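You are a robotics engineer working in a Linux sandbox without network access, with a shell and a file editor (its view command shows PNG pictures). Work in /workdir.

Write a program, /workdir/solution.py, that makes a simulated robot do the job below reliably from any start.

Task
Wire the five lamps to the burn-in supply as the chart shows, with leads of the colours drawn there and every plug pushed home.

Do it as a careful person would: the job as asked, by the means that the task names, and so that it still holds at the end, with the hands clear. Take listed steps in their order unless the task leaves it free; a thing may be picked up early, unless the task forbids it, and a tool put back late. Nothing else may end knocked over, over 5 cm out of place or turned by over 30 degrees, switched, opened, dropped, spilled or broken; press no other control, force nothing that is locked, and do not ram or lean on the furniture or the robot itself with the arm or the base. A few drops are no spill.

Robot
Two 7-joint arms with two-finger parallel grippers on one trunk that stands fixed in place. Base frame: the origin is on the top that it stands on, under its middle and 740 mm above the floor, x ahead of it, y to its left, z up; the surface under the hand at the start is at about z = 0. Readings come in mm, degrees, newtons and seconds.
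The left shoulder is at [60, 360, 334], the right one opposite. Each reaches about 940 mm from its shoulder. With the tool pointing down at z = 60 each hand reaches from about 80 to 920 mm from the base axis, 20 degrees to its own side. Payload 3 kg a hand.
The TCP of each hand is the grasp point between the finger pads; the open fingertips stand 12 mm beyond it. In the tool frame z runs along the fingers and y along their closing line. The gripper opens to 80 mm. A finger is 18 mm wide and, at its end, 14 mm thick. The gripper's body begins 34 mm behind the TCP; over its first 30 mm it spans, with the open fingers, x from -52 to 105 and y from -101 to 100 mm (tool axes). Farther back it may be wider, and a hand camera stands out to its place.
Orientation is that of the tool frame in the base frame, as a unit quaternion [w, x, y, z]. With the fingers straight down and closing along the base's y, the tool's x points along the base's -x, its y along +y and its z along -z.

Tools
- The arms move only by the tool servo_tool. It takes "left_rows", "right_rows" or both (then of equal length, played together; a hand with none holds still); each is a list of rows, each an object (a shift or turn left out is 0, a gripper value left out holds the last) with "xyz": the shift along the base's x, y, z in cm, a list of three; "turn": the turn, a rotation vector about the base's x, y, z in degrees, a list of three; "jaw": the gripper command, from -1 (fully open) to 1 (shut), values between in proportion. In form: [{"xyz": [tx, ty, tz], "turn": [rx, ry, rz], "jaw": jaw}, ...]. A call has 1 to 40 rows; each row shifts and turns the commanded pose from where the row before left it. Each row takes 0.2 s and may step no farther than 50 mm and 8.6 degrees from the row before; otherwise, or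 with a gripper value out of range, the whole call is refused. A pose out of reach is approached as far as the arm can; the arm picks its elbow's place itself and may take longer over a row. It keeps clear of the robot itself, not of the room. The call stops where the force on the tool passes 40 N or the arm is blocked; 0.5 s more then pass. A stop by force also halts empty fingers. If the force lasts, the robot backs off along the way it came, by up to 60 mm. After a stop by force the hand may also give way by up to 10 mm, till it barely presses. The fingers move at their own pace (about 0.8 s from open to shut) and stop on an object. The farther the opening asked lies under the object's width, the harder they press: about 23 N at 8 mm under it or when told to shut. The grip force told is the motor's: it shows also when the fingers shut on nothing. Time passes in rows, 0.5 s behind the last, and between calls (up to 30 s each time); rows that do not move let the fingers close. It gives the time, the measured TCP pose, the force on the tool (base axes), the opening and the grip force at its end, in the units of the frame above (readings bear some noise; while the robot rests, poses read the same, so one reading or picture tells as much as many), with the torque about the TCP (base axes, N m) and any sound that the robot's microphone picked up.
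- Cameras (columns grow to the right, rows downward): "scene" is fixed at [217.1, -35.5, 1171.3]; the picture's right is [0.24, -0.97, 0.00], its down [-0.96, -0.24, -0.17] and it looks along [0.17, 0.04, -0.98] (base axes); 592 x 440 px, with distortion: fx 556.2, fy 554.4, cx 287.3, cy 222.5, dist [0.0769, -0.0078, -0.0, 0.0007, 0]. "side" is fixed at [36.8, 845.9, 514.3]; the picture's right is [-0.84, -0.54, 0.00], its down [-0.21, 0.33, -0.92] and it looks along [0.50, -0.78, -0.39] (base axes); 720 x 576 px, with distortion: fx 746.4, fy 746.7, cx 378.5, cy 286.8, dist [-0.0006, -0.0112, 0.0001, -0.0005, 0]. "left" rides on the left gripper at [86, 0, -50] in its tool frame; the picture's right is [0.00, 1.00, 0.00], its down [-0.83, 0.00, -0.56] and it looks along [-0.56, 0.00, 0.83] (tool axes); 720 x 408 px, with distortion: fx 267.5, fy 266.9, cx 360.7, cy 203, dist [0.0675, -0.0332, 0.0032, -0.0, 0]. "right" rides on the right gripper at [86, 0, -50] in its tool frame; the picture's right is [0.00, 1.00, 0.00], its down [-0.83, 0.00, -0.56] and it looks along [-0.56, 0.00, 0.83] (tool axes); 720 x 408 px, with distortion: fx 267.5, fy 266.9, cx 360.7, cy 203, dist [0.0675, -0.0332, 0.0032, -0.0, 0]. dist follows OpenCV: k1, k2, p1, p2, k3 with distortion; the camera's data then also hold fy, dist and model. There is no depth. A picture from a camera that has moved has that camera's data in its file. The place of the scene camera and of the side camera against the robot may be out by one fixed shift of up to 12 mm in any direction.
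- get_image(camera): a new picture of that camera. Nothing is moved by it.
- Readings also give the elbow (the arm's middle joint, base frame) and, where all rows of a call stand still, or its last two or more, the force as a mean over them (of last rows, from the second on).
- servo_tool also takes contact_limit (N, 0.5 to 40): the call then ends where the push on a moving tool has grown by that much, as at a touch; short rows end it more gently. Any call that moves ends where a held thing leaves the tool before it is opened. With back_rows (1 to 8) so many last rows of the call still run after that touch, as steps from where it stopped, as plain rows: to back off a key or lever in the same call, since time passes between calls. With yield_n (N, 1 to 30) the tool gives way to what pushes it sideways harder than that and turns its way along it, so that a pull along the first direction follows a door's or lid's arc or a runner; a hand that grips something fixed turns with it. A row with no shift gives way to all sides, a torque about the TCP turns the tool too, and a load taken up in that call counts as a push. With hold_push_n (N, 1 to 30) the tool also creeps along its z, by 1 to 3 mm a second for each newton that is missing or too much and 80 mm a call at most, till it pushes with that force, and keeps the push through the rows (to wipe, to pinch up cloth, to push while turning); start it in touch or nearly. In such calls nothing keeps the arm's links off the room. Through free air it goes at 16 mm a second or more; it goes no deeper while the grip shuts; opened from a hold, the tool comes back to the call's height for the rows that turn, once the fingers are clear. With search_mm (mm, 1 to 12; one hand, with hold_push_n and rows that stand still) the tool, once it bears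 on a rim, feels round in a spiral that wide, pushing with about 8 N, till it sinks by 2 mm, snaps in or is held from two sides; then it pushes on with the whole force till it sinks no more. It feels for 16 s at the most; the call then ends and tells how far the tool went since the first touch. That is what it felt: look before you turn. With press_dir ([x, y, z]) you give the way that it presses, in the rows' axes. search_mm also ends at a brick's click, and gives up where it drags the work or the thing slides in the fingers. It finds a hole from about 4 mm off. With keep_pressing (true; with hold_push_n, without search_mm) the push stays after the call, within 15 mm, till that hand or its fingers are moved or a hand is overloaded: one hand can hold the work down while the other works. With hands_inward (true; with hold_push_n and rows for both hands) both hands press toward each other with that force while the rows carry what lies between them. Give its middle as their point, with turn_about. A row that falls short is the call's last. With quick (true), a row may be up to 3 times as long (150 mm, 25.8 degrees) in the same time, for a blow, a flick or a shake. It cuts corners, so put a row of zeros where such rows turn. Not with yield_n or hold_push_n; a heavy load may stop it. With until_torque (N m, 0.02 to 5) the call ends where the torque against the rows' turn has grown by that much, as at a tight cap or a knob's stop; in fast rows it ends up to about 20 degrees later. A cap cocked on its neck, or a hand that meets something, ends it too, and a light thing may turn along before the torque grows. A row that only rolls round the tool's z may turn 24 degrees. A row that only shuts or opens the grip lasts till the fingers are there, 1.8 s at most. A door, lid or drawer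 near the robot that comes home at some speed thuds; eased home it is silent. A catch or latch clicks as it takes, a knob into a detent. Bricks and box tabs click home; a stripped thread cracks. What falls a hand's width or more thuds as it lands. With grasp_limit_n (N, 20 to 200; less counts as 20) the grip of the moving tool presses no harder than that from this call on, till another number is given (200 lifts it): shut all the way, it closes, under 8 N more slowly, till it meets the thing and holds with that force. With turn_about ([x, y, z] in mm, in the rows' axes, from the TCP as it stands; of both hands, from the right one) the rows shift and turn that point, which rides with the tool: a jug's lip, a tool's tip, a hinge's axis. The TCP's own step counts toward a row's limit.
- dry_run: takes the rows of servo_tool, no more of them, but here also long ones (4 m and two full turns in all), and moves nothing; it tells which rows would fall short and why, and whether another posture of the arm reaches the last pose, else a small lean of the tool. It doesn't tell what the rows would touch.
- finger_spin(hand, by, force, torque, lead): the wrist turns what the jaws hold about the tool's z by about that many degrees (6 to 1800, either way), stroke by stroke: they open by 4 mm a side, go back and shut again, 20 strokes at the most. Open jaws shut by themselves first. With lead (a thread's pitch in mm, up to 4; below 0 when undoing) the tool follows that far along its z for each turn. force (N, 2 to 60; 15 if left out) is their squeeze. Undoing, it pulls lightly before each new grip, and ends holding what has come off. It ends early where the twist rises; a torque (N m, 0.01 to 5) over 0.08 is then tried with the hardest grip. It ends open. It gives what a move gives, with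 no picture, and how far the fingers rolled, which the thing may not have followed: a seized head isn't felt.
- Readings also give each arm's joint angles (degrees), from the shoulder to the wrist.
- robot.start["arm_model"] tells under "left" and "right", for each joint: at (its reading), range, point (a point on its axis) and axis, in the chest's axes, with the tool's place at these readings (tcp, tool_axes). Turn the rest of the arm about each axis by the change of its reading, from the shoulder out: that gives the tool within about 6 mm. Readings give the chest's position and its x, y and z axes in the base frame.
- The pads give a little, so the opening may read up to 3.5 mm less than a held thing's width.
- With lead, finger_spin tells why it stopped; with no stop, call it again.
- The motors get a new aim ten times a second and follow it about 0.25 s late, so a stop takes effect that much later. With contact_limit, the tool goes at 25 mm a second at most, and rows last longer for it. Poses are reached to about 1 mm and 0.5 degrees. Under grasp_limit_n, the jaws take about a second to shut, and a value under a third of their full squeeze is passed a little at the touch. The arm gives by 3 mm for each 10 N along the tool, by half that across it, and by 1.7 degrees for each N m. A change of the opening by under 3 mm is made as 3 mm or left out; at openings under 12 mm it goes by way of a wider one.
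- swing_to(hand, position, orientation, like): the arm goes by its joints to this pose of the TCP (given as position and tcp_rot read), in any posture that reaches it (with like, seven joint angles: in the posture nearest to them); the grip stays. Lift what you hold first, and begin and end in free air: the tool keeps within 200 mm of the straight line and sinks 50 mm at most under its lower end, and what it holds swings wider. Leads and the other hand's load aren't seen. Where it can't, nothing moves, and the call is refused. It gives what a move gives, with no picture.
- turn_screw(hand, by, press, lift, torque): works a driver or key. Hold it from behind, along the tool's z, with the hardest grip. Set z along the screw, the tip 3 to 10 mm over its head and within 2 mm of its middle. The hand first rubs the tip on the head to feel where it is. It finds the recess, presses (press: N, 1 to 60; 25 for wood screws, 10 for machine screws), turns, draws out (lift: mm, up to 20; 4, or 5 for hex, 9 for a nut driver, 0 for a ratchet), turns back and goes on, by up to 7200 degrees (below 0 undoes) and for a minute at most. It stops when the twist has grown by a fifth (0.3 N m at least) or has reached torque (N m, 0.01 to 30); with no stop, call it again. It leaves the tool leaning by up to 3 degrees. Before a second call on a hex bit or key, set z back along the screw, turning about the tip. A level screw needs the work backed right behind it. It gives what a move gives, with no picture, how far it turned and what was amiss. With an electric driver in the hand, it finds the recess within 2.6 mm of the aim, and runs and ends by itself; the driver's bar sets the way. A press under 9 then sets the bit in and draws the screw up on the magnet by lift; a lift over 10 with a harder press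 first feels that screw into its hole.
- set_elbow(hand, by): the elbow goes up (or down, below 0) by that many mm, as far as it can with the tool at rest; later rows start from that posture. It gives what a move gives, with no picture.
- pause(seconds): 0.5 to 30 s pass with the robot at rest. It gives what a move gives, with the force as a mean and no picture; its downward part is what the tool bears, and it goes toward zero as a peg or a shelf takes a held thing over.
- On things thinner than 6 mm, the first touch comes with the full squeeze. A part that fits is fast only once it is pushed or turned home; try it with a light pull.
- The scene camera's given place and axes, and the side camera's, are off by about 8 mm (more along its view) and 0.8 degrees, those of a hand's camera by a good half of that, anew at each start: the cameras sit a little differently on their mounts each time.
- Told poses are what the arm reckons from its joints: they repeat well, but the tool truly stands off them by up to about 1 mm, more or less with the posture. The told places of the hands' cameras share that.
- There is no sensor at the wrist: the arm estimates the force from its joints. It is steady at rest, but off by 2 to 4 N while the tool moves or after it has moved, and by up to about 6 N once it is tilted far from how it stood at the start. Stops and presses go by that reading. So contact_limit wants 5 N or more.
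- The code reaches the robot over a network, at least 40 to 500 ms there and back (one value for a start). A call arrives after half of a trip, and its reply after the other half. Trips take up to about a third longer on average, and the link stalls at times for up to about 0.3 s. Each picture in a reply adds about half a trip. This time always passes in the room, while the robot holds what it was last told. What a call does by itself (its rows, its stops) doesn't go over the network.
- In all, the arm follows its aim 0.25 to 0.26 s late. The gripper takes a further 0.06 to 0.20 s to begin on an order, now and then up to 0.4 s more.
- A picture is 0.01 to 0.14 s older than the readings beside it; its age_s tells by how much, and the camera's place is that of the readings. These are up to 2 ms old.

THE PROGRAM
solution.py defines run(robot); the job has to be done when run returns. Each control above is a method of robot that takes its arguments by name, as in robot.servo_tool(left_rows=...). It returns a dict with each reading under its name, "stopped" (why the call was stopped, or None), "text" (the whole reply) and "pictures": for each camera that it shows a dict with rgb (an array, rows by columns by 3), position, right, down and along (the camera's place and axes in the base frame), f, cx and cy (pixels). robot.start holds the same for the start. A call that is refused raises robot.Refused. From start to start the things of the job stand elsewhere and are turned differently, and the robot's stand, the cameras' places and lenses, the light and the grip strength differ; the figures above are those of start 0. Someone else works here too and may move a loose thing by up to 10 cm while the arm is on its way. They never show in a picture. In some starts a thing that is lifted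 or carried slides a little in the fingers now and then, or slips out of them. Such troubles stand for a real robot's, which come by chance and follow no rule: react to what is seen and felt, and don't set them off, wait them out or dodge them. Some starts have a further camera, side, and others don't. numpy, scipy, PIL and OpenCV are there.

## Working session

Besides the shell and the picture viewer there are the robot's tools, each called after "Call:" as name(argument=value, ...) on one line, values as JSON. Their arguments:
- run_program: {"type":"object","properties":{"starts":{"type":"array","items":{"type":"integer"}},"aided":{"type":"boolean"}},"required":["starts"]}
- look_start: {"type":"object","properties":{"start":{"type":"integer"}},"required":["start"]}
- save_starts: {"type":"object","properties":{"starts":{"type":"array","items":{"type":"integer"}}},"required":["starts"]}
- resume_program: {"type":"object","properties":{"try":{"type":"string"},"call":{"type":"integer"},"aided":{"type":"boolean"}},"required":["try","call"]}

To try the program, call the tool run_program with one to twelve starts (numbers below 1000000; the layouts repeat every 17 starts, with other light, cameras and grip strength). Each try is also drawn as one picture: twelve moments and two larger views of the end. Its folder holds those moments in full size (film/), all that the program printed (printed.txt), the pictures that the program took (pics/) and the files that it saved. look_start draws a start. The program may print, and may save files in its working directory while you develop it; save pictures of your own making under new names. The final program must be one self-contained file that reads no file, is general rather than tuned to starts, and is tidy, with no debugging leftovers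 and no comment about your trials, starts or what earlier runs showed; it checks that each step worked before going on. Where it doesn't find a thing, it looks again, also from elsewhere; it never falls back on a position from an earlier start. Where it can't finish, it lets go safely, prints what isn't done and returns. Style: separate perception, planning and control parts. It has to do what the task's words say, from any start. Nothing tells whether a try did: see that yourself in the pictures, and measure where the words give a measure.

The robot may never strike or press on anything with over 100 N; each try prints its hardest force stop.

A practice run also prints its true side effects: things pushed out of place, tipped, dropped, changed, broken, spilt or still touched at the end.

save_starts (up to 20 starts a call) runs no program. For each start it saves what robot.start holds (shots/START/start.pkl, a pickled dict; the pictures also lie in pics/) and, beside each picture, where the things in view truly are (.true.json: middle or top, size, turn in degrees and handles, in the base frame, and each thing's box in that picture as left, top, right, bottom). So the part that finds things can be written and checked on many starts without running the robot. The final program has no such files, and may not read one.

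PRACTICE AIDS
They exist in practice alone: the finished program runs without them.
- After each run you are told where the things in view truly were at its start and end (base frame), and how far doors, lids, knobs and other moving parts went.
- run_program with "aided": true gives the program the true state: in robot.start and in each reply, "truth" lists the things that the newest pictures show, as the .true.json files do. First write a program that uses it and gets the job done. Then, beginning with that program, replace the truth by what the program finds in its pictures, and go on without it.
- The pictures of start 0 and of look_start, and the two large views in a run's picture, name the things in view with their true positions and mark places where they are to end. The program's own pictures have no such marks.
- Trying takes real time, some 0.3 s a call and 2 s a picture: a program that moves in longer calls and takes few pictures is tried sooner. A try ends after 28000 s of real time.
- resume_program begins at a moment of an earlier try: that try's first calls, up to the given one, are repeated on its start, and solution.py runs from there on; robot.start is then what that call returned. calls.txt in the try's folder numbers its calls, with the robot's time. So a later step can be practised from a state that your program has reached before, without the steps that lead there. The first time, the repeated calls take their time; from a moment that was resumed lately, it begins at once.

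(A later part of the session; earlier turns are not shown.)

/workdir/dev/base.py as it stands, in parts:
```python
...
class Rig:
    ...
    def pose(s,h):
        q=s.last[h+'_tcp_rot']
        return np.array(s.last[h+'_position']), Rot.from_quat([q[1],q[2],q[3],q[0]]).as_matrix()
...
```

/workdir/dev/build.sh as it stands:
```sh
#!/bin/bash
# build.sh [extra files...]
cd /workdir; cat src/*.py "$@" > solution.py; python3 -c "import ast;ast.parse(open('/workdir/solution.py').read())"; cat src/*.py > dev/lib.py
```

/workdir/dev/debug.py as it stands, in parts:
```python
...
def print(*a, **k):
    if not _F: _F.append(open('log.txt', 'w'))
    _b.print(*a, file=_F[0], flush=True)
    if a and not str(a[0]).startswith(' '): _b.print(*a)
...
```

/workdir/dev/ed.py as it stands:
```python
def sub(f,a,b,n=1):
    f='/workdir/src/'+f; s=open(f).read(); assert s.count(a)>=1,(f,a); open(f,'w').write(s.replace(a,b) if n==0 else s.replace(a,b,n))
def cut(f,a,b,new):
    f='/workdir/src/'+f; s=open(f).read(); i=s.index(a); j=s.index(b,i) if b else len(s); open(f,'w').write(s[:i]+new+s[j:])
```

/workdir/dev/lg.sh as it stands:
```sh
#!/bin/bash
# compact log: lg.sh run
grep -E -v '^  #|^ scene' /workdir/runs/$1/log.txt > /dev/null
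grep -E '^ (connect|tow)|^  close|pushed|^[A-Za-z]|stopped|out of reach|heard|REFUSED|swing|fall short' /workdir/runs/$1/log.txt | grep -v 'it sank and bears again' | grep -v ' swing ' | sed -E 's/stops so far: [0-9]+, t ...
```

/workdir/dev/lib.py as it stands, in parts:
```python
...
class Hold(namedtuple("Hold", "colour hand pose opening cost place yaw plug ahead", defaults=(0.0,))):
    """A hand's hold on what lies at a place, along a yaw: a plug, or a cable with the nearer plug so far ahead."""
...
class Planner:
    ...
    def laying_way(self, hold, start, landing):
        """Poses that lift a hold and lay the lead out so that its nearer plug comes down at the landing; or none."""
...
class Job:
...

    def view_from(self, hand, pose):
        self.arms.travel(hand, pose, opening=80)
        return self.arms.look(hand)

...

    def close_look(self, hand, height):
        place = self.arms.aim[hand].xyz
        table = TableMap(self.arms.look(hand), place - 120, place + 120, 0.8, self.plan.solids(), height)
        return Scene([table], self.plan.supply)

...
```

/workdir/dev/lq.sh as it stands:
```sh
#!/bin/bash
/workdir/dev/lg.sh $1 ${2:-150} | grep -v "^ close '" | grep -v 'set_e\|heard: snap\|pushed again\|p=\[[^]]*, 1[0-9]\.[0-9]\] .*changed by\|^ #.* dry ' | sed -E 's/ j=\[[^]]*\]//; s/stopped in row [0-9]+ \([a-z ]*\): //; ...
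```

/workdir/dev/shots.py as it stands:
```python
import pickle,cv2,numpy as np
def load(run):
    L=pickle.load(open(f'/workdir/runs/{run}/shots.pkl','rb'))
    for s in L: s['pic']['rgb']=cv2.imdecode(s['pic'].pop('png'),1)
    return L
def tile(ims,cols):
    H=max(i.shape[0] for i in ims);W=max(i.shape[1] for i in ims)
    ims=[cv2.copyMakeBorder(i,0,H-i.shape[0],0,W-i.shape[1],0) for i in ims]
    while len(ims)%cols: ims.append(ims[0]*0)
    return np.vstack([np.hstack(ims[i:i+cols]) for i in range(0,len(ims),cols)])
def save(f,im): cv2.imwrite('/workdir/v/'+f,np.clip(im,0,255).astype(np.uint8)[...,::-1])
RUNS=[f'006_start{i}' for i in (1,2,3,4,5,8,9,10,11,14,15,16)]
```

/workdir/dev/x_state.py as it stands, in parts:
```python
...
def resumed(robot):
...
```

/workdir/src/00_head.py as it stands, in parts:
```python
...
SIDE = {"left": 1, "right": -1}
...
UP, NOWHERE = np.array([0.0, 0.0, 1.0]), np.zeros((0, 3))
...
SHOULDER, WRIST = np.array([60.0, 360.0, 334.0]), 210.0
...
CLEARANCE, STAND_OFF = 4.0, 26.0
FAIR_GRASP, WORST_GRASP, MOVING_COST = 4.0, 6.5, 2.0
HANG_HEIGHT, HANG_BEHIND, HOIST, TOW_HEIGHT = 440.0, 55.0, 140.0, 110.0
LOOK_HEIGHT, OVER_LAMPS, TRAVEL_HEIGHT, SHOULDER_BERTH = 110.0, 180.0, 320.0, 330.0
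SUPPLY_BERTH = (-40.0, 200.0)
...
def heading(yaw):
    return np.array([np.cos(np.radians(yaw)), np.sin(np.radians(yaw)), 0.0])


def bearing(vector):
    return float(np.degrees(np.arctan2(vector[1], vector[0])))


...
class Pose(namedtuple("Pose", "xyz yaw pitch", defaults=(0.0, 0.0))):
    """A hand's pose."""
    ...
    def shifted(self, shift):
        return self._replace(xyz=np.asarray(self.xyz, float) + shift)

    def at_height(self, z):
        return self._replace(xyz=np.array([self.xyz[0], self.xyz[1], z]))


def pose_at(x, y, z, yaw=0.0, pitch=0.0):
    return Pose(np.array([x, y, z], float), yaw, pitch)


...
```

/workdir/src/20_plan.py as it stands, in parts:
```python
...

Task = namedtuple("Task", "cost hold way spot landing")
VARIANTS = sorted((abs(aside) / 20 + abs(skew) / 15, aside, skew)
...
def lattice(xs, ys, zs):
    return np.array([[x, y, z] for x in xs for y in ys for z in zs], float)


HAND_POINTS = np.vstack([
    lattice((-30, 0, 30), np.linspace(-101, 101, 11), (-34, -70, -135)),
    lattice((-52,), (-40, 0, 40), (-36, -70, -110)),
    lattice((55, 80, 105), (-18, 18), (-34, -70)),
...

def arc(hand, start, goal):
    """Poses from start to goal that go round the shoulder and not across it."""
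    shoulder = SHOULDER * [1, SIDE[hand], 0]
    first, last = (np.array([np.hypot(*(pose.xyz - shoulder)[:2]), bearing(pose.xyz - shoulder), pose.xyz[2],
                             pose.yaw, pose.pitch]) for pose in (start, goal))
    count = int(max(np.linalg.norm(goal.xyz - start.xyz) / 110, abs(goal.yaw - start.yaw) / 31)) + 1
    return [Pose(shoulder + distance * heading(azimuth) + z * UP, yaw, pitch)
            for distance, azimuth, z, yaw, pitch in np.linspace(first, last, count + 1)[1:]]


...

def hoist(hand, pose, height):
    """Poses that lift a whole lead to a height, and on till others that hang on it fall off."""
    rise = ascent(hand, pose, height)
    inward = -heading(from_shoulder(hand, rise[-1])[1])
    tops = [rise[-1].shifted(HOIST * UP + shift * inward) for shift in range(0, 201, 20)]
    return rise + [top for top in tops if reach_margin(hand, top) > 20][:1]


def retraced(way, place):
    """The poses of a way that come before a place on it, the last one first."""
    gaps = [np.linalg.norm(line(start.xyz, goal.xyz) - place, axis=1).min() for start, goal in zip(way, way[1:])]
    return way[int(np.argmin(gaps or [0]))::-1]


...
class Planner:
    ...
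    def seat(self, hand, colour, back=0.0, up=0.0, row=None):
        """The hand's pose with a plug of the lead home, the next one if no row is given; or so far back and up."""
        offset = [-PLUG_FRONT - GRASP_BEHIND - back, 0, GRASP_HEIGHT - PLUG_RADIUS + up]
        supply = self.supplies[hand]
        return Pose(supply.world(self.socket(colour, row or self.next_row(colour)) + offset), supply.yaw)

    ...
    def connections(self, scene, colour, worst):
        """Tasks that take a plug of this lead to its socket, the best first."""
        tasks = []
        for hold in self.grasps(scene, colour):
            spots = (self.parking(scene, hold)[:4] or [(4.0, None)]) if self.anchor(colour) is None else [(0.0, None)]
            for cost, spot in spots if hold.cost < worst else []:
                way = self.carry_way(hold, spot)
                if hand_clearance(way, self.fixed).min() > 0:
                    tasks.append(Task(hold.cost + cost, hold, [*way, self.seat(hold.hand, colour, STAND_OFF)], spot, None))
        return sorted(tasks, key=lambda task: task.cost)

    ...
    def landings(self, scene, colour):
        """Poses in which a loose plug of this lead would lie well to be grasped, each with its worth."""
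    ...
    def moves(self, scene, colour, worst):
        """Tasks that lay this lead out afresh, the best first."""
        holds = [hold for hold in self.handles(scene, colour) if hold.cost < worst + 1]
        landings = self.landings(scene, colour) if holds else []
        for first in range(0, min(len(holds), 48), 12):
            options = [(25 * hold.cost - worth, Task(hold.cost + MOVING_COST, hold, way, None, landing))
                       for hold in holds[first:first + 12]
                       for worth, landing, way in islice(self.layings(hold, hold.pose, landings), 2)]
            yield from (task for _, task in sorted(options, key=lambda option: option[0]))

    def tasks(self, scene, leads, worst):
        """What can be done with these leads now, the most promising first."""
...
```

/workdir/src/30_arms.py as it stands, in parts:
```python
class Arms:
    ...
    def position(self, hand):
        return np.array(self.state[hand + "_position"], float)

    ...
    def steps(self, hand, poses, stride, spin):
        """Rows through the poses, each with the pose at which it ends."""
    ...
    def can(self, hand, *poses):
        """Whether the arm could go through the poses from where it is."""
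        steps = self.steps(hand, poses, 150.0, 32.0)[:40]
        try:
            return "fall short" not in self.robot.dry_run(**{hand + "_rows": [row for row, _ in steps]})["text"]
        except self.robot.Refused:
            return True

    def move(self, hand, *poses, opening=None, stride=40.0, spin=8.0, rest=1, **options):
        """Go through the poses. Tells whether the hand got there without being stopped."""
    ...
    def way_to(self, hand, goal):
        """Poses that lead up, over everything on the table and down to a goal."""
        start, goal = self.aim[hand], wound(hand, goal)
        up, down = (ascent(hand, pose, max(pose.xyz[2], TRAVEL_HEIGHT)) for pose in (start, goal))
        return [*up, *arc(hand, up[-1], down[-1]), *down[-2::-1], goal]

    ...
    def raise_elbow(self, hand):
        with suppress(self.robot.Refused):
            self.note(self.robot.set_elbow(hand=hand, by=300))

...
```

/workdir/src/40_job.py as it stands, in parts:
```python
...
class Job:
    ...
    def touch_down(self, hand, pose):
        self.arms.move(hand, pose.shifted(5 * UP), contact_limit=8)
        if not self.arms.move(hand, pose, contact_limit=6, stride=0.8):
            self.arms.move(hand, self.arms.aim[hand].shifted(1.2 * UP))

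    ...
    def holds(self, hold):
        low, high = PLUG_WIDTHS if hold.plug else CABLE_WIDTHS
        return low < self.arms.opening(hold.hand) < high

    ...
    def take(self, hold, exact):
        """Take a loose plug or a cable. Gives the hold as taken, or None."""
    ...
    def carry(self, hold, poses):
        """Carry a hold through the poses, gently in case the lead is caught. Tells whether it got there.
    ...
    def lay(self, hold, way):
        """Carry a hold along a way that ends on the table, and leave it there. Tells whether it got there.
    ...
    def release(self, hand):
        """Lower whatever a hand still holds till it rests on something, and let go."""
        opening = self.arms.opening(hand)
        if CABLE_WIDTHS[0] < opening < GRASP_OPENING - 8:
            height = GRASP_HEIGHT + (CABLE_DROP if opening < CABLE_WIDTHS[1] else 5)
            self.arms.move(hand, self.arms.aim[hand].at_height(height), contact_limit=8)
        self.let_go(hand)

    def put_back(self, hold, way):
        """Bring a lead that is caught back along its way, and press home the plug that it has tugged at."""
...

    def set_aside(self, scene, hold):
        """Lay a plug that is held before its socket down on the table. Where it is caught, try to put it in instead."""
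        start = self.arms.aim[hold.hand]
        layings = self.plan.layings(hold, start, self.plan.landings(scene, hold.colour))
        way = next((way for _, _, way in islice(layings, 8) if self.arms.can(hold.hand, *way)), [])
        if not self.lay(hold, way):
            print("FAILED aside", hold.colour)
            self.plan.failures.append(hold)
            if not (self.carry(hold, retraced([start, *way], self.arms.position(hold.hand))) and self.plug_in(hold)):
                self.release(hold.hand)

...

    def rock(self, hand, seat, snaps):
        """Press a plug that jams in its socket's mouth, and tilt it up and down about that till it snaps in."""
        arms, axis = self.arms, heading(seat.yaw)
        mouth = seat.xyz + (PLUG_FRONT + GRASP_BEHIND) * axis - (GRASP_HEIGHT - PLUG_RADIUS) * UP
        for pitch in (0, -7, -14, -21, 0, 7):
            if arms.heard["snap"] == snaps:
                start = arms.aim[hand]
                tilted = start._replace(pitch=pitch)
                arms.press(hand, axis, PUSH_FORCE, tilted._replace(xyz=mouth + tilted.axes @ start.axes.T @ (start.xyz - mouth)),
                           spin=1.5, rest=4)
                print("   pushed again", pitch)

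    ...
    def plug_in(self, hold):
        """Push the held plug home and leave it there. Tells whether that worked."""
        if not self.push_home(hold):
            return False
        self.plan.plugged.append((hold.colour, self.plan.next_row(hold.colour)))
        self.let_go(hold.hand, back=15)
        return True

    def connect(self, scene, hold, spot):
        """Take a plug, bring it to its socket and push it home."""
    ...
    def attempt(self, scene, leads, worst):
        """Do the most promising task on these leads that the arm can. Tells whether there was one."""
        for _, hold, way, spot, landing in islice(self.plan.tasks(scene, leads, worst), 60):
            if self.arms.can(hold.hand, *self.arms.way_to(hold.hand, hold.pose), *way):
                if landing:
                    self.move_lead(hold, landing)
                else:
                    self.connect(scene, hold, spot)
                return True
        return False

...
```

```bash
cd /workdir; for r in 76 77 80; do echo == $r; dev/lq.sh 033_start$r 150 | grep -v STOPPED | cut -c1-175 | grep -B3 -A2 "FAILED\|MISSED"; done; grep -B6 "passed its limit at" runs/033_start8[39]/log.txt | grep -v image | cut -c1-200 | head -40
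```

```text
== 76
 pushed black left [-0.6 -2. 0.4] 1
 tow 'black', 'left', [170.2, -90.7, 13. ], yaw=-155.8), cost=1.6, yaw=-155.8, ahead=67.0) [ 380.9, -348.4, 7. ], yaw=-62.6)
 #199 servo l t=737 p=[266.6, -224.2, 110.4] w=3.1 left hand out of reach, approached as far as the arm can: row 1
FAILED lay black
 tow 'black', 'left', [ 203.2, -117.2, 13. ], yaw=-110.1), cost=1.8, yaw=249.8, ahead=85.0) [ 380.9, -348.4, 7. ], yaw=-62.6)
MISSED black False
 tow 'black', 'left', [ 186.6, -136.2, 13. ], yaw=-150.7), cost=1.7, yaw=-150.7, ahead=61.0) [ 380.9, -348.4, 7. ], yaw=-62.6)
 #232 servo l t=837 p=[265.0, -231.0, 109.9] w=3.1 left hand out of reach, approached as far as the arm can: row 9
FAILED lay black
 tow 'black', 'left', [ 235.7, -165.8, 13. ], yaw=-233.8), cost=2.1, yaw=486.1, ahead=-97.0) [245.8, 151.7, 7. ], yaw=92.7)
 tow 'black', 'right', [238.8, 90.9, 13. ], yaw=39.5), opening=36.0, cost=4.3, yaw=63.5, ahead=55.0) [232.3, 189.4, 7. ], yaw=94.9)
== 77
 connect 'orange', 'left', [162.3, 12.7, 14.5], yaw=-146.0), cost=0.6, yaw=-146.0) supply [217.5 2.8 7. ]
 pushed orange left [ 1.1 -2. 0.6] 1
 tow 'orange', 'right', [181.7, -12.1, 14.5], yaw=76.9), opening=52.0, cost=4.0, yaw=52.9) [ 331.4, -514.3, 7. ], yaw=-62.6)
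FAILED lay orange
 tow 'orange', 'right', [181.2, -71.1, 13. ], yaw=80.9), opening=79, cost=6.8, yaw=104.9, ahead=55.0) [ 338.1, -553.7, 7. ], yaw=-64.9)
MISSED orange False
 tow 'orange', 'right', [178.6, -15.6, 14.5], yaw=55.5), opening=44.0, cost=6.9, yaw=55.5) [210.2, -51.8, 7. ], yaw=89.7)
 connect 'orange', 'right', [205.5, -54.1, 14.5], yaw=55.8), cost=0.6, yaw=55.8) lamp None
== 80
 connect 'red', 'left', [335.2, 146.3, 14.5], yaw=-42.1), opening=48.0, cost=1.9, yaw=-30.1) supply [ 219.2 -181.5 7. ]
 #38 servo l t=86 p=[336.6, 148.9, 24.6] w=48.0 the force on the tool changed by as 
 #39 servo l t=88 p=[336.7, 148.7, 24.4] w=48.0 the force on the tool changed by as 
MISSED red True
 connect 'red', 'right', [338.3, 146. , 14.5], yaw=-18.0), opening=48.0, cost=3.6, yaw=-30.0) supply [ 219.2 -181.5 7. ]
 #57 servo r t=136 p=[328.4, 130.1, 25.0] w=80.0 the force on the tool changed by as 
 #58 servo r t=138 p=[328.5, 130.6, 25.0] w=80.0 the force on the tool changed by as 
MISSED red True
 tow 'red', 'left', [279. , 187.2, 14.9], yaw=-22.1, pitch=18.0), cost=2.3, yaw=337.8, ahead=61.0) [450., 300., 7.], yaw=-30)
 connect 'red', 'left', [433.7, 294.3, 14.5], yaw=-34.7), cost=1.0, yaw=-34.7) supply [ 219.2 -181.5 7. ]
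runs/033_start83/log.txt-  #110 dry every row is in reach
runs/033_start83/log.txt- tow Hold(colour='orange', hand='right', pose=Pose(xyz=array([190.4, -52.9,  13. ]), yaw=72.91320617048362, pitch=0.0), opening=28.0, cost=1.79, place=array([190.4, -52.9,   7
runs/033_start83/log.txt-  #111 servo r t=432 p=[191.0, -52.7, 109.6] F=[0.1, 0.2, 2.1] w=79.6 j=[-7, -46, 91, 162, 74, 48, -55]
runs/033_start83/log.txt-  close Hold(colour='orange', hand='right', pose=Pose(xyz=array([189.6, -52.3,  13. ]), yaw=67.94885736793384, pitch=0.0), opening=28.0, cost=1.6666666666666665, place=array([
runs/033_start83/log.txt-  #113 servo r t=435 p=[190.1, -51.1, 30.5] F=[2.7, 2.6, 0.1] w=28.0 j=[-30, -41, 118, 156, 87, 35, -60]
runs/033_start83/log.txt:  STOPPED 'stopped in row 2 (right hand): the force on the tool passed its limit at 40 N (the readings are from after the stop); the commanded pose is now the measured one'
runs/033_start83/log.txt:  #114 servo r t=436 p=[190.1, -51.9, 13.7] F=[0.5, 0.6, 0.0] w=28.0 j=[-35, -42, 123, 154, 90, 34, -62] stops so far: 1, the hardest at 40 N stopped in row 2 (right hand): th
--
runs/033_start89/log.txt-  #296 servo r t=1152 p=[195.6, -118.7, 214.0] F=[0.7, 0.0, 2.5] w=79.8 j=[26, -36, 36, 164, 24, 64, -187]
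runs/033_start89/log.txt-  #297 servo r t=1154 p=[197.1, -118.3, 109.4] F=[-0.4, 0.1, 1.1] w=79.8 j=[20, -12, 43, 168, 21, 38, -183]
runs/033_start89/log.txt-  close Hold(colour='green', hand='right', pose=Pose(xyz=array([ 196.7, -119.4,   14.7]), yaw=229.98130624864257, pitch=-15.0), opening=28.0, cost=1.6, place=array([ 199.7, -1
runs/033_start89/log.txt-  #299 servo r t=1156 p=[196.7, -118.9, 31.3] F=[0.8, 0.9, 1.2] w=27.5 j=[18, 13, 34, 165, -19, 20, -159]
runs/033_start89/log.txt-  #300 servo r t=1158 p=[197.2, -119.1, 15.4] F=[0.0, -0.6, 0.4] w=27.5 j=[21, 17, 29, 164, -28, 18, -152]
runs/033_start89/log.txt:  STOPPED 'stopped in row 4 (right hand): the force on the tool passed its limit at 40 N (the readings are from after the stop); the commanded pose is now the measured one'
runs/033_start89/log.txt:  #301 servo r t=1160 p=[196.8, -119.1, 14.6] F=[-0.2, -0.5, -0.1] w=27.5 j=[21, 18, 29, 164, -28, 18, -152] stops so far: 1, the hardest at 40 N stopped in row 4 (right hand)
```

```bash
cd /workdir; grep -n "scene\|close\|image left\|image right" runs/033_start80/log.txt | sed -n 10,30p | cut -c1-420; cat dev/t17.py; grep -n "#19[5-9] \|#23[0-2] " runs/033_start76/log.txt | cut -c1-330
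```

```text
25:  #25 image right shot9
27:  #27 image right shot10
29:  #29 image right shot11
32:  #32 image left shot12
34: scene [('green', 596.0, -405.0, 30, 0.91, 67), ('green', 575.0, -366.0, 30, 0.9, 67), ('red', 342.0, 151.0, -30, 0.9, 67), ('red', 365.0, 189.0, -30, 0.89, 67), ('orange', 414.0, -392.0, 1, 0.87, 67), ('blue', 467.0, 189.0, -2, 0.84, 67), ('blue', 468.0, 232.0, -1, 0.84, 67), ('black', 468.0, 411.0, -37, 0.84, 67), ('orange', 416.0, -435.0, 3, 0.83, 67), ('black', 442.0, 376.0, -37, 0.8, 67)]
38:  #36 image left shot13
39:  close Hold(colour='red', hand='left', pose=Pose(xyz=array([336.5, 147.3,  14.5]), yaw=-43.901425991617515, pitch=0.0), opening=48.0, cost=1.8432569294165821, place=array([343.8, 152. ,   7. ]), yaw=-31.901425991617515, plug=Plug(colour='red', xyz=array([343.8, 152. ,   7. ]), yaw=-31.901425991617515, score=0.9414395146322436), ahead=0.0)
51:  #45 image left shot14
53:  #47 image left shot15
56:  #50 image right shot16
58: scene [('green', 596.0, -405.0, 30, 0.91, 67), ('green', 574.0, -367.0, 30, 0.9, 67), ('red', 342.0, 153.0, -30, 0.87, 67), ('orange', 413.0, -391.0, 4, 0.87, 67), ('red', 365.0, 190.0, -29, 0.86, 67), ('blue', 468.0, 232.0, -1, 0.84, 67), ('orange', 416.0, -435.0, 3, 0.84, 67), ('blue', 467.0, 188.0, -2, 0.84, 67), ('black', 468.0, 411.0, -37, 0.83, 67), ('black', 442.0, 376.0, -38, 0.8, 67)]
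63:  #55 image right shot17
64:  close Hold(colour='red', hand='right', pose=Pose(xyz=array([329.3, 130.7,  14.5]), yaw=-31.10409237541397, pitch=0.0), opening=78.0, cost=3.8904608563714227, place=array([343.9, 151.1,   7. ]), yaw=-31.104092375413956, plug=Plug(colour='red', xyz=array([343.9, 151.1,   7. ]), yaw=-31.104092375413956, score=0.9388535323068222), ahead=0.0)
76:  #64 image right shot18
78:  #66 image right shot19
81:  #69 image left shot20
83: scene [('green', 596.0, -405.0, 29, 0.9, 67), ('red', 342.0, 151.0, -31, 0.9, 67), ('red', 363.0, 186.0, -31, 0.9, 67), ('green', 574.0, -366.0, 30, 0.89, 67), ('orange', 414.0, -392.0, 1, 0.85, 67), ('blue', 468.0, 232.0, -1, 0.84, 67), ('blue', 468.0, 188.0, -2, 0.84, 67), ('black', 469.0, 411.0, -37, 0.84, 67), ('orange', 416.0, -435.0, 2, 0.82, 67), ('black', 442.0, 376.0, -37, 0.81, 67)]
87:  #73 image left shot21
88:  close Hold(colour='red', hand='left', pose=Pose(xyz=array([280.3, 188.6,  14.9]), yaw=-26.98210710290487, pitch=18.0), opening=28.0, cost=1.72, place=array([283.7, 186.9,   2. ]), yaw=333.01789289709507, plug=None, ahead=0.0)
101:  #85 image left shot22
103:  #87 image left shot23
from lib import *; from shots import *; import sys
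L=load(sys.argv[1]); ims=[]
for k in map(int,sys.argv[2].split(',')):
    a=L[k]['pic']['rgb'][::-1,::-1].copy(); cv2.putText(a,f"{k} #{L[k]['n']}",(2,14),0,.5,(0,255,255)); ims.append(a)
save('a.png',tile(ims,2))
230:  #195 servo l t=719 p=[171.3, -92.0, 14.4] F=[0.6, 1.4, 1.0] w=27.6 j=[-57, -36, 142, 136, 59, 25, -119]
232:  #196 servo l t=721 p=[171.4, -92.4, 12.2] F=[-0.5, 1.3, 2.0] w=27.6 j=[-57, -37, 142, 136, 59, 25, -119] stopped in row 7 (left hand): the force on the tool changed by as much as was asked; the commanded pose now lies on the row's line, as far along as the tool got
233:  #197 servo l t=722 p=[171.3, -92.3, 13.5] F=[-0.9, 0.0, 0.1] w=27.6 j=[-57, -36, 142, 136, 59, 25, -119]
234:  #198 servo l t=725 p=[171.1, -91.9, 13.3] F=[-0.6, -0.2, 0.2] w=3.1 j=[-57, -36, 142, 136, 59, 25, -120]
235:  #199 servo l t=737 p=[266.6, -224.2, 110.4] F=[-1.8, 0.4, -0.9] w=3.1 j=[-74, -37, 143, 110, 31, 43, -56] left hand out of reach, approached as far as the arm can: row 10 (row 10: the arm would meet the other arm; short by 18.0 mm and 5.0 degrees)
275:  #230 servo l t=825 p=[189.2, -137.1, 13.2] F=[-0.1, -0.8, 1.6] w=28.2 j=[-61, -41, 142, 128, 55, 30, -112]
276:  #231 servo l t=827 p=[189.1, -137.0, 13.1] F=[-0.3, -0.7, 1.6] w=3.1 j=[-61, -41, 142, 128, 55, 30, -112]
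277:  #232 servo l t=837 p=[265.0, -231.0, 109.9] F=[-2.5, 2.3, 1.2] w=3.1 j=[-80, -36, 149, 109, 26, 42, -56] left hand out of reach, approached as far as the arm can: row 9 (row 9: the arm would meet the other arm; short by 11.0 mm and 4.0 degrees)
```

```bash
cd /workdir; grep -H "servo.*out of reach" runs/02[567]*/log.txt runs/03*/log.txt | sed -E 's/runs\///; s/\/log.txt//; s/ F=\[[^]]*\]//; s/(left|right) hand out of reach, approached as far as the arm can//' | cut -c1-230; dev/lq.sh 033_start89 150 | grep -v STOPPED | cut -c1-175
```

```text
026_start9:  #126 servo r t=428 p=[354.1, -516.4, 132.8] w=2.6 j=[-137, 60, 94, 161, -76, 63, -128] : row 36 (row 36: the arm would meet the robot's body; short by 8.0 mm and 0.0 degrees)
027_start49:  #231 servo r t=815 p=[384.6, -215.8, 246.6] w=80.0 j=[-125, 10, 163, 144, 149, -33, -117] : row 3 (row 3: joint 3, 6 at its end (1 is at the shoulder); short by 34.0 mm and 0.0 degrees)
027_start49:  #232 servo r t=816 p=[383.9, -215.9, 248.3] w=80.0 j=[-124, 11, 163, 144, 149, -33, -118] : row 1 (row 1: joint 3, 6 at its end (1 is at the shoulder); short by 30.0 mm and 1.0 degrees)
027_start52:  #258 servo l t=840 p=[266.3, -232.7, 110.0] w=2.2 j=[-80, -36, 149, 109, 26, 43, -47] : row 8 (row 8: the arm would meet the other arm; short by 25.0 mm and 7.0 degrees)
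030_start43:  #105 servo r t=1637 p=[312.0, -150.3, 46.0] w=13.3 j=[44, 13, -17, 158, -91, 0, 118] : row 3 (row 3: joint 7 at its end (1 is at the shoulder); short by 0.0 mm and 1.0 degrees)
030_start43:  #106 servo r t=1638 p=[312.2, -150.2, 46.0] w=13.3 j=[39, 13, -12, 158, -91, 2, 118] : row 1 (row 1: joint 7 at its end (1 is at the shoulder); short by 0.0 mm and 1.0 degrees)
031_start66:  #577 servo r t=1962 p=[208.7, 169.8, 302.4] w=2.8 j=[-5, 14, 83, 120, -16, 59, -124] : row 2 (row 2: the arm would meet the other arm; short by 26.0 mm and 0.0 degrees)
031_start71:  #243 servo l t=805 p=[360.7, 80.3, 44.1] w=12.9 j=[17, 20, 18, 148, -87, 14, 118] : row 1 (row 1: joint 7 at its end (1 is at the shoulder); short by 0.0 mm and 0.0 degrees)
031_start71:  #286 servo l t=990 p=[360.3, 80.5, 39.5] w=12.9 j=[31, 19, 4, 147, -86, 10, 118] : row 2 (row 2: joint 7 at its end (1 is at the shoulder); short by 0.0 mm and 1.0 degrees)
031_start71:  #329 servo l t=1160 p=[361.1, 80.4, 44.4] w=12.9 j=[33, 18, 2, 148, -84, 9, 117] : row 2 (row 2: joint 7 at its end (1 is at the shoulder); short by 0.0 mm and 1.0 degrees)
031_start72:  #283 servo l t=959 p=[261.5, -235.6, 109.6] w=2.1 j=[-83, -35, 153, 109, 24, 42, -28] : row 7 (row 7: the arm would meet the other arm; short by 29.0 mm and 3.0 degrees)
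033_start76:  #199 servo l t=737 p=[266.6, -224.2, 110.4] w=3.1 j=[-74, -37, 143, 110, 31, 43, -56] : row 10 (row 10: the arm would meet the other arm; short by 18.0 mm and 5.0 degrees)
033_start76:  #232 servo l t=837 p=[265.0, -231.0, 109.9] w=3.1 j=[-80, -36, 149, 109, 26, 42, -56] : row 9 (row 9: the arm would meet the other arm; short by 11.0 mm and 4.0 degrees)
033_start89:  #283 servo l t=1104 p=[261.8, -235.4, 109.9] w=2.1 j=[-81, -35, 151, 109, 24, 42, -45] : row 9 (row 9: the arm would meet the other arm; short by 29.0 mm and 7.0 degrees)
 tow 'red', 'right', [266.2, 91.7, 13. ], yaw=15.1), cost=1.5, yaw=15.1, ahead=55.0) [200., 150., 7.], yaw=90)
 connect 'red', 'left', [ 191. , -128.2, 14.5], yaw=-85.9), cost=0.5, yaw=-85.9) supply [ 218.9 -182.1 7. ]
 pushed red left [ 0.5 -0.2 -0.6] 1
 connect 'blue', 'left', [528.1, 274. , 14.5], yaw=7.7), cost=0.5, yaw=7.7) supply [431.6 343.3 7. ]
 pushed blue left [ 1.3 -0.1 0.1] 1
 connect 'blue', 'left', [406.5, 323.4, 14.5], yaw=64.2), cost=0.4, yaw=64.2) lamp None
 pushed blue left [ 0.2 -0. 1.6] 1
 connect 'red', 'left', [ 209.8, -188.5, 14.5], yaw=-174.6), cost=1.1, yaw=-174.6) lamp None
 pushed red left [-2.4 0.5 -0.6] 1
 connect 'black', 'left', [508.5, 452. , 14.5], yaw=-32.8), cost=0.5, yaw=-32.8) supply [199.3 194. 7. ]
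 pushed black left [2. 0.1 0.8] 1
 connect 'orange', 'right', [ 421.9, -443.1, 14.5], yaw=-17.3), cost=0.9, yaw=-17.3) supply [ 428.1 -508.5 7. ]
 pushed orange right [ 1.7 -0.5 0.1] 1
 connect 'orange', 'right', [ 409.9, -486. , 14.5], yaw=-67.0), cost=0.6, yaw=-67.0) lamp None
 pushed orange right [ 1.4 -0.2 0.2] 1
 tow 'green', 'right', [ 425.2, -397.6, 13. ], yaw=51.5), cost=1.9, yaw=51.5, ahead=97.0) [ 500., -400., 7.], yaw=0)
 connect 'green', 'right', [ 505.3, -401. , 14.5], yaw=-15.8), cost=0.4, yaw=-15.8) supply [ 157.5 -203.3 7. ]
 pushed green right [ 1.6 -0.4 1.4] 1
 tow 'green', 'left', [ 180.6, -119.5, 13. ], yaw=-132.5), cost=1.4, yaw=227.4, ahead=49.0) [ 340.9, -329.7, 7. ], yaw=-73.9)
 #283 servo l t=1104 p=[261.8, -235.4, 109.9] w=2.1 left hand out of reach, approached as far as the arm can: row 
FAILED lay green
 tow 'green', 'right', [ 196.1, -118.8, 14.7], yaw=226.4, pitch=-15.0), cost=2.3, yaw=226.4, ahead=73.0) [222.9, 158.6, 7. ], yaw=100.1)
 #301 servo r t=1160 p=[196.8, -119.1, 14.6] w=27.5 the force on the tool passed its
 tow 'green', 'right', [234.2, 43.3, 13. ], yaw=162.9), opening=36.0, cost=5.9, yaw=138.9, ahead=121.0) [222.9, 158.6, 7. ], yaw=100.1)
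MISSED green False
 tow 'green', 'right', [203.4, 96.7, 13. ], yaw=106.5), cost=6.9, yaw=106.5, ahead=61.0) [343.3, 270.2, 7. ], yaw=75.3)
MISSED green False
 tow 'green', 'left', [237.4, 40.6, 13. ], yaw=-15.2), opening=36.0, cost=7.3, yaw=320.7, ahead=-127.0) [260.9, 176.1, 7. ], yaw=89.7)
MISSED green False
UNPLUG ('green', 'supply')
 #417 servo r t=1534 p=[334.1, -48.7, 47.4] w=12.8 heard: pop 
 connect 'green', 'right', [ 557.7, -502.4, 14.5], yaw=-6.3), cost=0.6, yaw=-6.3) supply [105.5 -90.5 7. ]
 pushed green right [ 2.8 -0.4 -2.1] 1
 connect 'green', 'left', [ 115.9, -102.1, 14.5], yaw=-236.3), opening=32.0, cost=2.3, yaw=111.6) lamp None
 pushed green left [-1.3 0.8 -1.9] 1
 connect 'black', 'right', [217.5, 120.6, 14.5], yaw=98.7), cost=0.4, yaw=98.7) lamp None
 pushed black right [ 0.5 -0.5 -0.8] 1
inspect 0 [1.0, 0.8, 1.0, 1.0, 0.4, 1.0, 1.0, 1.0, 1.0, 0.6]
done in 19
real time 1397 cpu 96
```

```bash
cd /workdir; grep -n "#27[5-9] \|#28[0-6] " runs/033_start89/log.txt | cut -c1-230; cat > dev/x_t.py <<'E'


def run(robot):
    job = resumed(robot); arms, plan = job.arms, job.plan
    hand = "left"; start = arms.aim[hand]
    hold = Hold("green", hand, start, 28, 0, start.xyz, start.yaw, None, 49.0)
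    way = plan.laying_way(hold, start, pose_at(340.9, -329.7, 7, -73.9))
    print([tuple(np.round([*p.xyz, p.yaw]).tolist()) for p in way])
    print("can", arms.can(hand, *way))
    for stride, spin in ((40, 8), (80, 16)):
        rows = [r for r, _ in arms.steps(hand, way, stride, spin)][:40]
        print(stride, len(rows), robot.dry_run(left_rows=rows)["text"][:300])
    arms.move(hand, way[0], contact_limit=12)
    print("can", arms.can(hand, *way[1:]), arms.state["left_elbow"])
    arms.raise_elbow(hand)
    print("can", arms.can(hand, *way[1:]), arms.state["left_elbow"], arms.state["text"][-300:])
    print(arms.move(hand, *way[1:-1], contact_limit=12), arms.position(hand), arms.state["left_elbow"])
E
cd dev; python3 mkres.py 033_start89:282; cd ..; dev/build.sh dev/x_state.py dev/x_t.py dev/debug.py
```

```text
319:  #275 servo l t=1080 p=[181.0, -119.0, 110.3] F=[-1.0, 0.4, 1.3] w=80.0 j=[-43, -28, 123, 136, 42, 36, -86]
320:  #276 servo l t=1082 p=[180.1, -117.8, 109.6] F=[-1.4, -0.6, 0.8] w=80.0 j=[-43, -28, 123, 136, 42, 36, -86]
321:  #277 image left shot69
323:  #278 servo l t=1085 p=[180.7, -117.8, 31.3] F=[-1.1, -0.5, 0.2] w=28.1 j=[-55, -38, 137, 132, 55, 30, -95]
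324:  #279 servo l t=1087 p=[181.0, -118.3, 14.7] F=[-1.8, -0.2, 1.0] w=28.1 j=[-58, -39, 141, 131, 56, 28, -96]
326:  #280 servo l t=1089 p=[180.8, -118.2, 12.5] F=[-2.3, 0.2, 1.9] w=28.1 j=[-58, -40, 141, 131, 56, 28, -97] stopped in row 6 (left hand): the force on the tool changed by as much as was asked; the commanded pose now lies on th
327:  #281 servo l t=1090 p=[180.7, -118.2, 13.4] F=[-2.0, 0.0, 1.4] w=28.1 j=[-58, -39, 141, 131, 56, 28, -96]
328:  #282 servo l t=1093 p=[180.8, -118.2, 13.3] F=[-1.7, 0.2, 1.4] w=2.1 j=[-58, -39, 141, 131, 56, 28, -96]
329:  #283 servo l t=1104 p=[261.8, -235.4, 109.9] F=[-2.9, -0.7, 0.8] w=2.1 j=[-81, -35, 151, 109, 24, 42, -45] left hand out of reach, approached as far as the arm can: row 9 (row 9: the arm would meet the other arm; short by 29
331:  #284 servo l t=1112 p=[181.1, -119.7, 100.1] F=[-0.9, -0.1, 2.0] w=2.1 j=[-65, -20, 143, 137, 25, 29, -75]
332:  #285 servo l t=1114 p=[181.1, -119.7, 100.2] F=[-1.0, -0.1, 2.3] w=80.0 j=[-65, -20, 143, 137, 25, 29, -75]
333:  #286 servo l t=1116 p=[181.2, -119.2, 160.4] F=[-0.9, 0.4, 0.7] w=80.0 j=[-57, -10, 134, 138, 13, 35, -66]
[1093]
```

Call:
resume_program(try="033_start89", call=282, aided=true)

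```text
start 89: the program ran to its end; ended at 1109 s after 8 calls; force stops 0; side effects: bi green is still touched; picture: runs/034_start89/film.png
truly, at the start (base frame, mm): red lead middle [217.0, 60.0, 3.0]; red plug middle [327.0, 107.0, 7.0], turned -77.0 degrees; red plug middle [337.0, 64.0, 7.0], turned -77.0 degrees; blue lead middle [410.0, 280.0, 3.0]; blue plug middle [524.0, 318.0, 7.0], turned -82.0 degrees; blue plug middle [530.0, 274.0, 7.0], turned -82.0 degrees; green lead middle [373.0, -334.0, 4.0]; green plug middle [472.0, -268.0, 7.0], turned -60.0 degrees; green plug middle [489.0, -303.0, 7.0], turned -68.0 degrees; black lead middle [398.0, 497.0, 3.0]; black plug middle [510.0, 452.0, 7.0], turned -123.0 degrees; black plug middle [486.0, 415.0, 7.0], turned -123.0 degrees; orange lead middle [318.0, -392.0, 4.0]; orange plug middle [440.0, -396.0, 7.0], turned -99.0 degrees; orange plug middle [427.0, -443.0, 7.0], turned -105.0 degrees; wiring chart middle [701.0, 306.0, 133.0], turned -86.0 degrees
truly, at the end (base frame, mm): red lead middle [329.0, 15.0, 37.0]; red plug middle [446.0, 15.0, 98.0], turned -90.0 degrees; red plug middle [366.0, 80.0, 40.0], turned -90.0 degrees; blue lead middle [324.0, 80.0, 38.0]; blue plug middle [446.0, 80.0, 99.0], turned 88.0 degrees; blue plug middle [366.0, 15.0, 40.0], turned -90.0 degrees; green lead middle [270.0, -148.0, 64.0]; green plug middle [262.0, -293.0, 81.0], turned 178.0 degrees; black lead middle [223.0, -16.0, 18.0]; black plug middle [366.0, -115.0, 40.0], turned -91.0 degrees; black plug middle [189.0, 164.0, 7.0], turned -172.0 degrees; orange lead middle [327.0, -103.0, 46.0]; orange plug middle [446.0, -115.0, 98.0], turned 90.0 degrees; orange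 plug middle [366.0, -180.0, 40.0], turned -90.0 degrees
[(181.0, -118.0, 110.0, -133.0), (227.0, -190.0, 110.0, -114.0), (279.0, -258.0, 110.0, -94.0), (339.0, -323.0, 110.0, -74.0), (339.0, -323.0, 63.0, -74.0), (339.0, -323.0, 14.0, -74.0)]
can False
40 16 left hand would fall short: row 8, 9, 10, 11, 12 (row 8: the arm would meet the other arm; short by 8.0 mm and 2.0 degrees; another posture of the arm reaches the last pose)
80 10 left hand would fall short: row 6, 7, 8, 9, 10 (row 6: the arm would meet the other arm; short by 33.0 mm and 7.0 degrees; another posture of the arm reaches the last pose)
can False [-24.9, 183.2, 595.1]
can False [23.9, 192.0, 612.0] -0.3, 1.3, 0.9]
right_torque: [-0.18, 0.04, -0.12]
right_gripper_width: 79.8
right_grip_force: 0.2
right_joint angles: [-71.6, -21.8, -2.5, 107.8, -1.0, 93.9, -44.1]
right_elbow: [44.1, -323.1, 657.9]
chest position: [-0.1, -0.1, 334.2]
chest axes: [[1.0, 0.0, 0.0], [0.0, 1.0, 0.0], [0.0, 0.0, 1.0]]
False [ 267.4 -243.6  110.3] [88.1, 116.9, 550.9]
real time 17 cpu 1
```

```bash
cd /workdir; cat > dev/t41.py <<'E'
import re,glob,sys,numpy as np
R=[]
for f in sorted(glob.glob('/workdir/runs/0[23]*/log.txt')):
    run=f.split('/')[-2]
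    if run[:3] not in ('027','031','033')+tuple(sys.argv[1:]): continue
    L=open(f).read().split('\n'); js=[]; again=0
    for l in L:
        m=re.search(r'servo (\w) .*p=(\[[^]]*\]).* j=(\[[^]]*\])',l)
        if m: js.append((m[1],eval(m[2]),eval(m[3])))
        if l.startswith('   pushed again'): again+=1
        elif l.startswith('   pushed'):
            h,p,j=js[-1]; s=1 if h=='l' else -1
            az=np.degrees(np.arctan2(p[1]-360*s,p[0]-60))
            R.append((run,h,p,j,l.split()[-1],again,round(j[0]-s*az))); again=0
print(len(R)); J=np.array([r[3] for r in R]); print(np.percentile(J,[0,1,5,25,50,75,95,99,100],axis=0).round())
for r in R:
    if r[3][6]>100 or r[4]=='0' or r[3][5]<5: print(r)
E
python3 dev/t41.py; python3 - <<'E'
import pickle
s=pickle.load(open('/workdir/shots/'+sorted(__import__('os').listdir('/workdir/shots'))[0]+'/start.pkl','rb'))
print([j['range'] for j in s['arm_model']['left']['joints']] if 'joints' in s['arm_model']['left'] else s['arm_model']['left'])
E
```

```text
377
[[-96. -56. -18.  91. -82.  -6. -56.]
 [-93. -49.   7.  91. -51.   6. -20.]
 [-86. -41.  14. 112. -44.  12. -11.]
 [-74. -28.  25. 133. -28.  21.   5.]
 [-13.  14.  39. 142. -12.  28.  52.]
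 [ 18.  24. 114. 150.  48.  38.  70.]
 [ 44.  37. 129. 161.  58.  47.  80.]
 [ 56.  48. 144. 165.  82.  54.  87.]
 [ 68.  51. 153. 173. 107.  60. 107.]]
('027_start43', 'r', [397.5, -279.7, 101.6], [-66, -4, 82, 173, 1, -6, 16], '1', 3, -53)
('027_start49', 'r', [394.6, -215.1, 102.8], [-73, -20, 120, 156, 107, 1, -56], '1', 4, -50)
('031_start62', 'r', [315.0, -50.0, 46.3], [14, 19, 27, 151, -62, 15, 101], '1', 2, 65)
('031_start66', 'r', [394.3, -215.8, 108.7], [-59, -22, 93, 159, 50, 29, -11], '0', 6, -36)
('031_start66', 'l', [316.6, -84.5, 48.3], [36, 28, 21, 132, -20, 24, 72], '0', 6, 96)
('031_start67', 'l', [365.7, 114.9, 44.5], [-94, -25, 153, 151, 80, -1, -19], '1', 3, -55)
('031_start71', 'l', [364.2, 80.0, 49.2], [1, 21, 34, 150, -41, 17, 72], '0', 6, 44)
('031_start71', 'l', [364.1, 79.9, 48.0], [8, 19, 27, 150, -33, 15, 66], '0', 6, 51)
('031_start71', 'l', [363.9, 80.1, 48.0], [12, 18, 24, 151, -31, 14, 64], '0', 6, 55)
('031_start71', 'l', [364.7, 15.3, 44.6], [29, 23, 14, 142, -69, 15, 107], '1', 3, 78)
{'at': [6.47, 6.98, 4.28, 111.57, -0.59, 61.52, 11.04], 'range': [[-164.0, 164.0], [-99.0, 99.0], [-164.0, 164.0], [6.0, 174.0], [-164.0, 164.0], [-33.0, 179.0], [-209.0, 119.0]], 'point': [[60.0, 360.0, 0.0], [60.0, 360.0, 0.0], [98.1, 355.7, 313.7], [178.6, 340.4, 303.7], [548.6, 269.3, 192.8], [548.6, 269.3, 192.8], [634.9, 252.5, 85.7]], 'axis': [[0.0, 0.0, -1.0], [0.1127, 0.9936, 0.0], [-0.1207, 0.0137, -0.9926], [0.186, 0.9825, -0.0091], [-0.8624, 0.1677, 0.4776], [0.1909, 0.9816, 0.0], [0.0007, -0.0002, 1.0]], 'slides': [False, False, False, False, False, False, False], 'tcp': [634.8, 252.5, -14.3], 'tool_axes': [[-1.0, -0.0007, 0.0007], [-0.0007, 1.0, 0.0002], [-0.0007, 0.0002, -1.0]]}
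```

```bash
cd /workdir; cat > /tmp/e2.py <<'E'
exec(open('/workdir/dev/ed.py').read())
cut('20_plan.py','def arc(hand','def hoist(','''def aloof(hand, pose, berth):
    """The pose, pushed away from the other arm's shoulder if it lies nearer to it than the berth."""
    away = (pose.xyz - SHOULDER * [1, -SIDE[hand], 1]) * [1, 1, 0]
    return pose.shifted(away * (berth / np.linalg.norm(away) - 1)) if np.linalg.norm(away) < berth else pose


def arc(hand, start, goal):
    """Poses from start to goal that go round the shoulders and not across them."""
    shoulder = SHOULDER * [1, SIDE[hand], 0]
    first, last = (np.array([np.hypot(*(pose.xyz - shoulder)[:2]), bearing(pose.xyz - shoulder), pose.xyz[2],
                             pose.yaw, pose.pitch]) for pose in (start, goal))
    count = int(max(np.linalg.norm(goal.xyz - start.xyz) / 110, abs(goal.yaw - start.yaw) / 31)) + 1
    between = [Pose(shoulder + distance * heading(azimuth) + z * UP, yaw, pitch)
               for distance, azimuth, z, yaw, pitch in np.linspace(first, last, count + 1)[1:-1]]
    return [aloof(hand, pose, LOW_BERTH) for pose in between] + [goal]


def ascent(hand, pose, height):
    """Poses that rise from a pose to a height, bearing away from the other arm's shoulder near the top."""
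    clear, z = aloof(hand, pose, HIGH_BERTH), pose.xyz[2]
    if clear is pose or height <= OVER_LAMPS:
        return [pose.at_height(height)]
    return [pose.at_height(max(OVER_LAMPS, z)), clear.at_height(max(OVER_LAMPS + 60, z)), clear.at_height(height)]


''')
sub('00_head.py','LOOK_HEIGHT, OVER_LAMPS, TRAVEL_HEIGHT, SHOULDER_BERTH = 110.0, 180.0, 320.0, 330.0','LOOK_HEIGHT, OVER_LAMPS, TRAVEL_HEIGHT = 110.0, 180.0, 320.0\nLOW_BERTH, HIGH_BERTH = 275.0, 330.0')
sub('20_plan.py','''    lattice((-30, 0, 30), np.linspace(-101, 101, 11), (-34, -70, -135)),
    lattice((-52,), (-40, 0, 40), (-36, -70, -110)),''','''    lattice(np.linspace(-30, 30, 5), np.linspace(-101, 101, 17), (-34,)),
    lattice((-30, 30), np.linspace(-101, 101, 7), (-70, -135)),
    lattice((-52,), np.linspace(-40, 40, 9), (-36, -70, -110)),''')
sub('40_job.py','self.arms.move(hand, pose.shifted(5 * UP), contact_limit=8)','self.arms.move(hand, pose.shifted(6.5 * UP), contact_limit=8)')
cut('40_job.py','    def set_aside(self','    def rock(','''    def way_down(self, scene, hold):
        """The best way along which the arm can lay down what it holds; empty if there is none."""
        layings = self.plan.layings(hold, self.arms.aim[hold.hand], self.plan.landings(scene, hold.colour))
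        for _, landing, way in islice(layings, 24):
            if self.arms.can(hold.hand, *way):
                print(" landing", landing)
                self.plan.used_spots.append((hold.colour, landing.xyz))
                return way
        return []

    def set_aside(self, scene, hold):
        """Lay a plug that is held before its socket down on the table. Where it is caught, try to put it in instead."""
        start, way = self.arms.aim[hold.hand], self.way_down(scene, hold)
        if not self.lay(hold, way):
            print("FAILED aside", hold.colour)
            self.plan.failures.append(hold)
            if not (self.carry(hold, retraced([start, *way], self.arms.position(hold.hand))) and self.plug_in(hold)):
                self.release(hold.hand)

    def move_lead(self, scene, hold):
        """Lay a lead out afresh, so that a plug of it can be grasped."""
        print(" tow", hold)
        taken = self.take(hold, exact=False)
        if taken:
            way = self.way_down(scene, taken)
            if not self.lay(taken, way):
                print("FAILED lay", hold.colour)
                self.put_back(taken, way)

''')
sub('40_job.py','''        for _, hold, way, spot, landing in islice(self.plan.tasks(scene, leads, worst), 60):
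            if self.arms.can(hold.hand, *self.arms.way_to(hold.hand, hold.pose), *way):
                if landing:
                    self.move_lead(hold, landing)
                else:
                    self.connect(scene, hold, spot)
''','''        for _, hold, way, connects, spot in islice(self.plan.tasks(scene, leads, worst), 60):
            if self.arms.can(hold.hand, *self.arms.way_to(hold.hand, hold.pose), *way):
                if connects:
                    self.connect(scene, hold, spot)
                else:
                    self.move_lead(scene, hold)
''')
sub('20_plan.py','Task = namedtuple("Task", "cost hold way spot landing")','Task = namedtuple("Task", "cost hold way connects spot", defaults=(False, None))')
sub('20_plan.py','[*way, self.seat(hold.hand, colour, STAND_OFF)], spot, None))','[*way, self.seat(hold.hand, colour, STAND_OFF)], True, spot))')
sub('20_plan.py','''Task(hold.cost + MOVING_COST, hold, way, None, landing))
                       for hold in holds[first:first + 12]
                       for worth, landing, way in''','''Task(hold.cost + MOVING_COST, hold, way))
                       for hold in holds[first:first + 12]
                       for worth, _, way in''')
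E
python3 /tmp/e2.py; dev/build.sh dev/debug.py; cat dev/t13.py; cat dev/lg.sh
```

```text
from replay import *; import time,sys
for run in sys.argv[1:]:
    run,_,ks=run.partition(':'); plan,m,L,scene,n=replay(run)
    for k in map(int,(ks or '0').split(',')):
        sc=scene(k); t=time.time(); print(run,k,{c:plan.delay(sc,c) for c in plan.wanted()}); seen=set()
        for t_ in islice(plan.tasks(sc,plan.wanted(),4),200):
            if t_.hold.colour in seen: continue
            seen.add(t_.hold.colour); print('  ',round(t_.cost,1),fmt(t_.hold),'skew',round(wrap(t_.hold.pose.yaw-t_.hold.yaw)),'->',t_.spot if t_.landing is None else ('MOVE',t_.landing.xyz,round(t_.landing.yaw)))
        print('  ',round(time.time()-t,1))
#!/bin/bash
# compact log: lg.sh run
grep -E -v '^  #|^ scene' /workdir/runs/$1/log.txt > /dev/null
grep -E '^ (connect|tow)|^  close|pushed|^[A-Za-z]|stopped|out of reach|heard|REFUSED|swing|fall short' /workdir/runs/$1/log.txt | grep -v 'it sank and bears again' | grep -v ' swing ' | sed -E 's/stops so far: [0-9]+, the hardest at [0-9]+ N//; s/, pitch=0.0//g; s/, opening=28.0//; s/, ahead=0.0//' | sed -E 's/Hold\(colour=//; s/pose=Pose\(xyz=array//; s/Pose\(xyz=array//; s/, place=array\([^)]*\)//; s/, plug=Plug\([^)]*\)[^)]*\)//; s/, plug=None//; s/([0-9]\.[0-9])[0-9]+/\1/g; s/hand=//; s/ +/ /g; s/F=\[[^]]*\] //' | cut -c1-${2:-210}
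```

```bash
cd /workdir/dev; sed -i "s/t_.spot if t_.landing is None else ('MOVE',t_.landing.xyz,round(t_.landing.yaw))/t_.spot if t_.connects else ('MOVE',t_.way[-1])/" t13.py; cat > t42.py <<'E'
# things that moved between a survey and the following close look
from shots import *; import sys,glob,pickle,numpy as np
for f in sorted(glob.glob('/workdir/runs/'+sys.argv[1]+'*/shots.pkl')):
    L=pickle.load(open(f,'rb')); seen={}
    for i,s in enumerate(L):
        if not s['truth']: continue
        if 'close_look' in s['by'] and 'close_look' not in L[i-1]['by']:
            old=[t for q in L[max(0,i-7):i] if 'survey' in q['by'] or 'listcomp' in q['by'] for t in q['truth'] or []]
            # only the newest survey
            j=i-1; old=[]
            while j>=0 and 'view_from' in L[j]['by']: old+=L[j]['truth'] or []; j-=1
            for t in s['truth']:
                if 'plug' in t['name'] or 'lead' in t['name']:
                    d=[np.linalg.norm(np.subtract(t['centre'],o['centre'])) for o in old if o['name']==t['name']]
                    if d and min(d)>8 and ('lead' in t['name']): print(f.split('/')[-2],i,s['n'],t['name'],t['centre'],round(min(d)))
E
python3 t42.py 033; python3 t42.py 031;  python3 t42.py 027
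```

```text
(no output)
```

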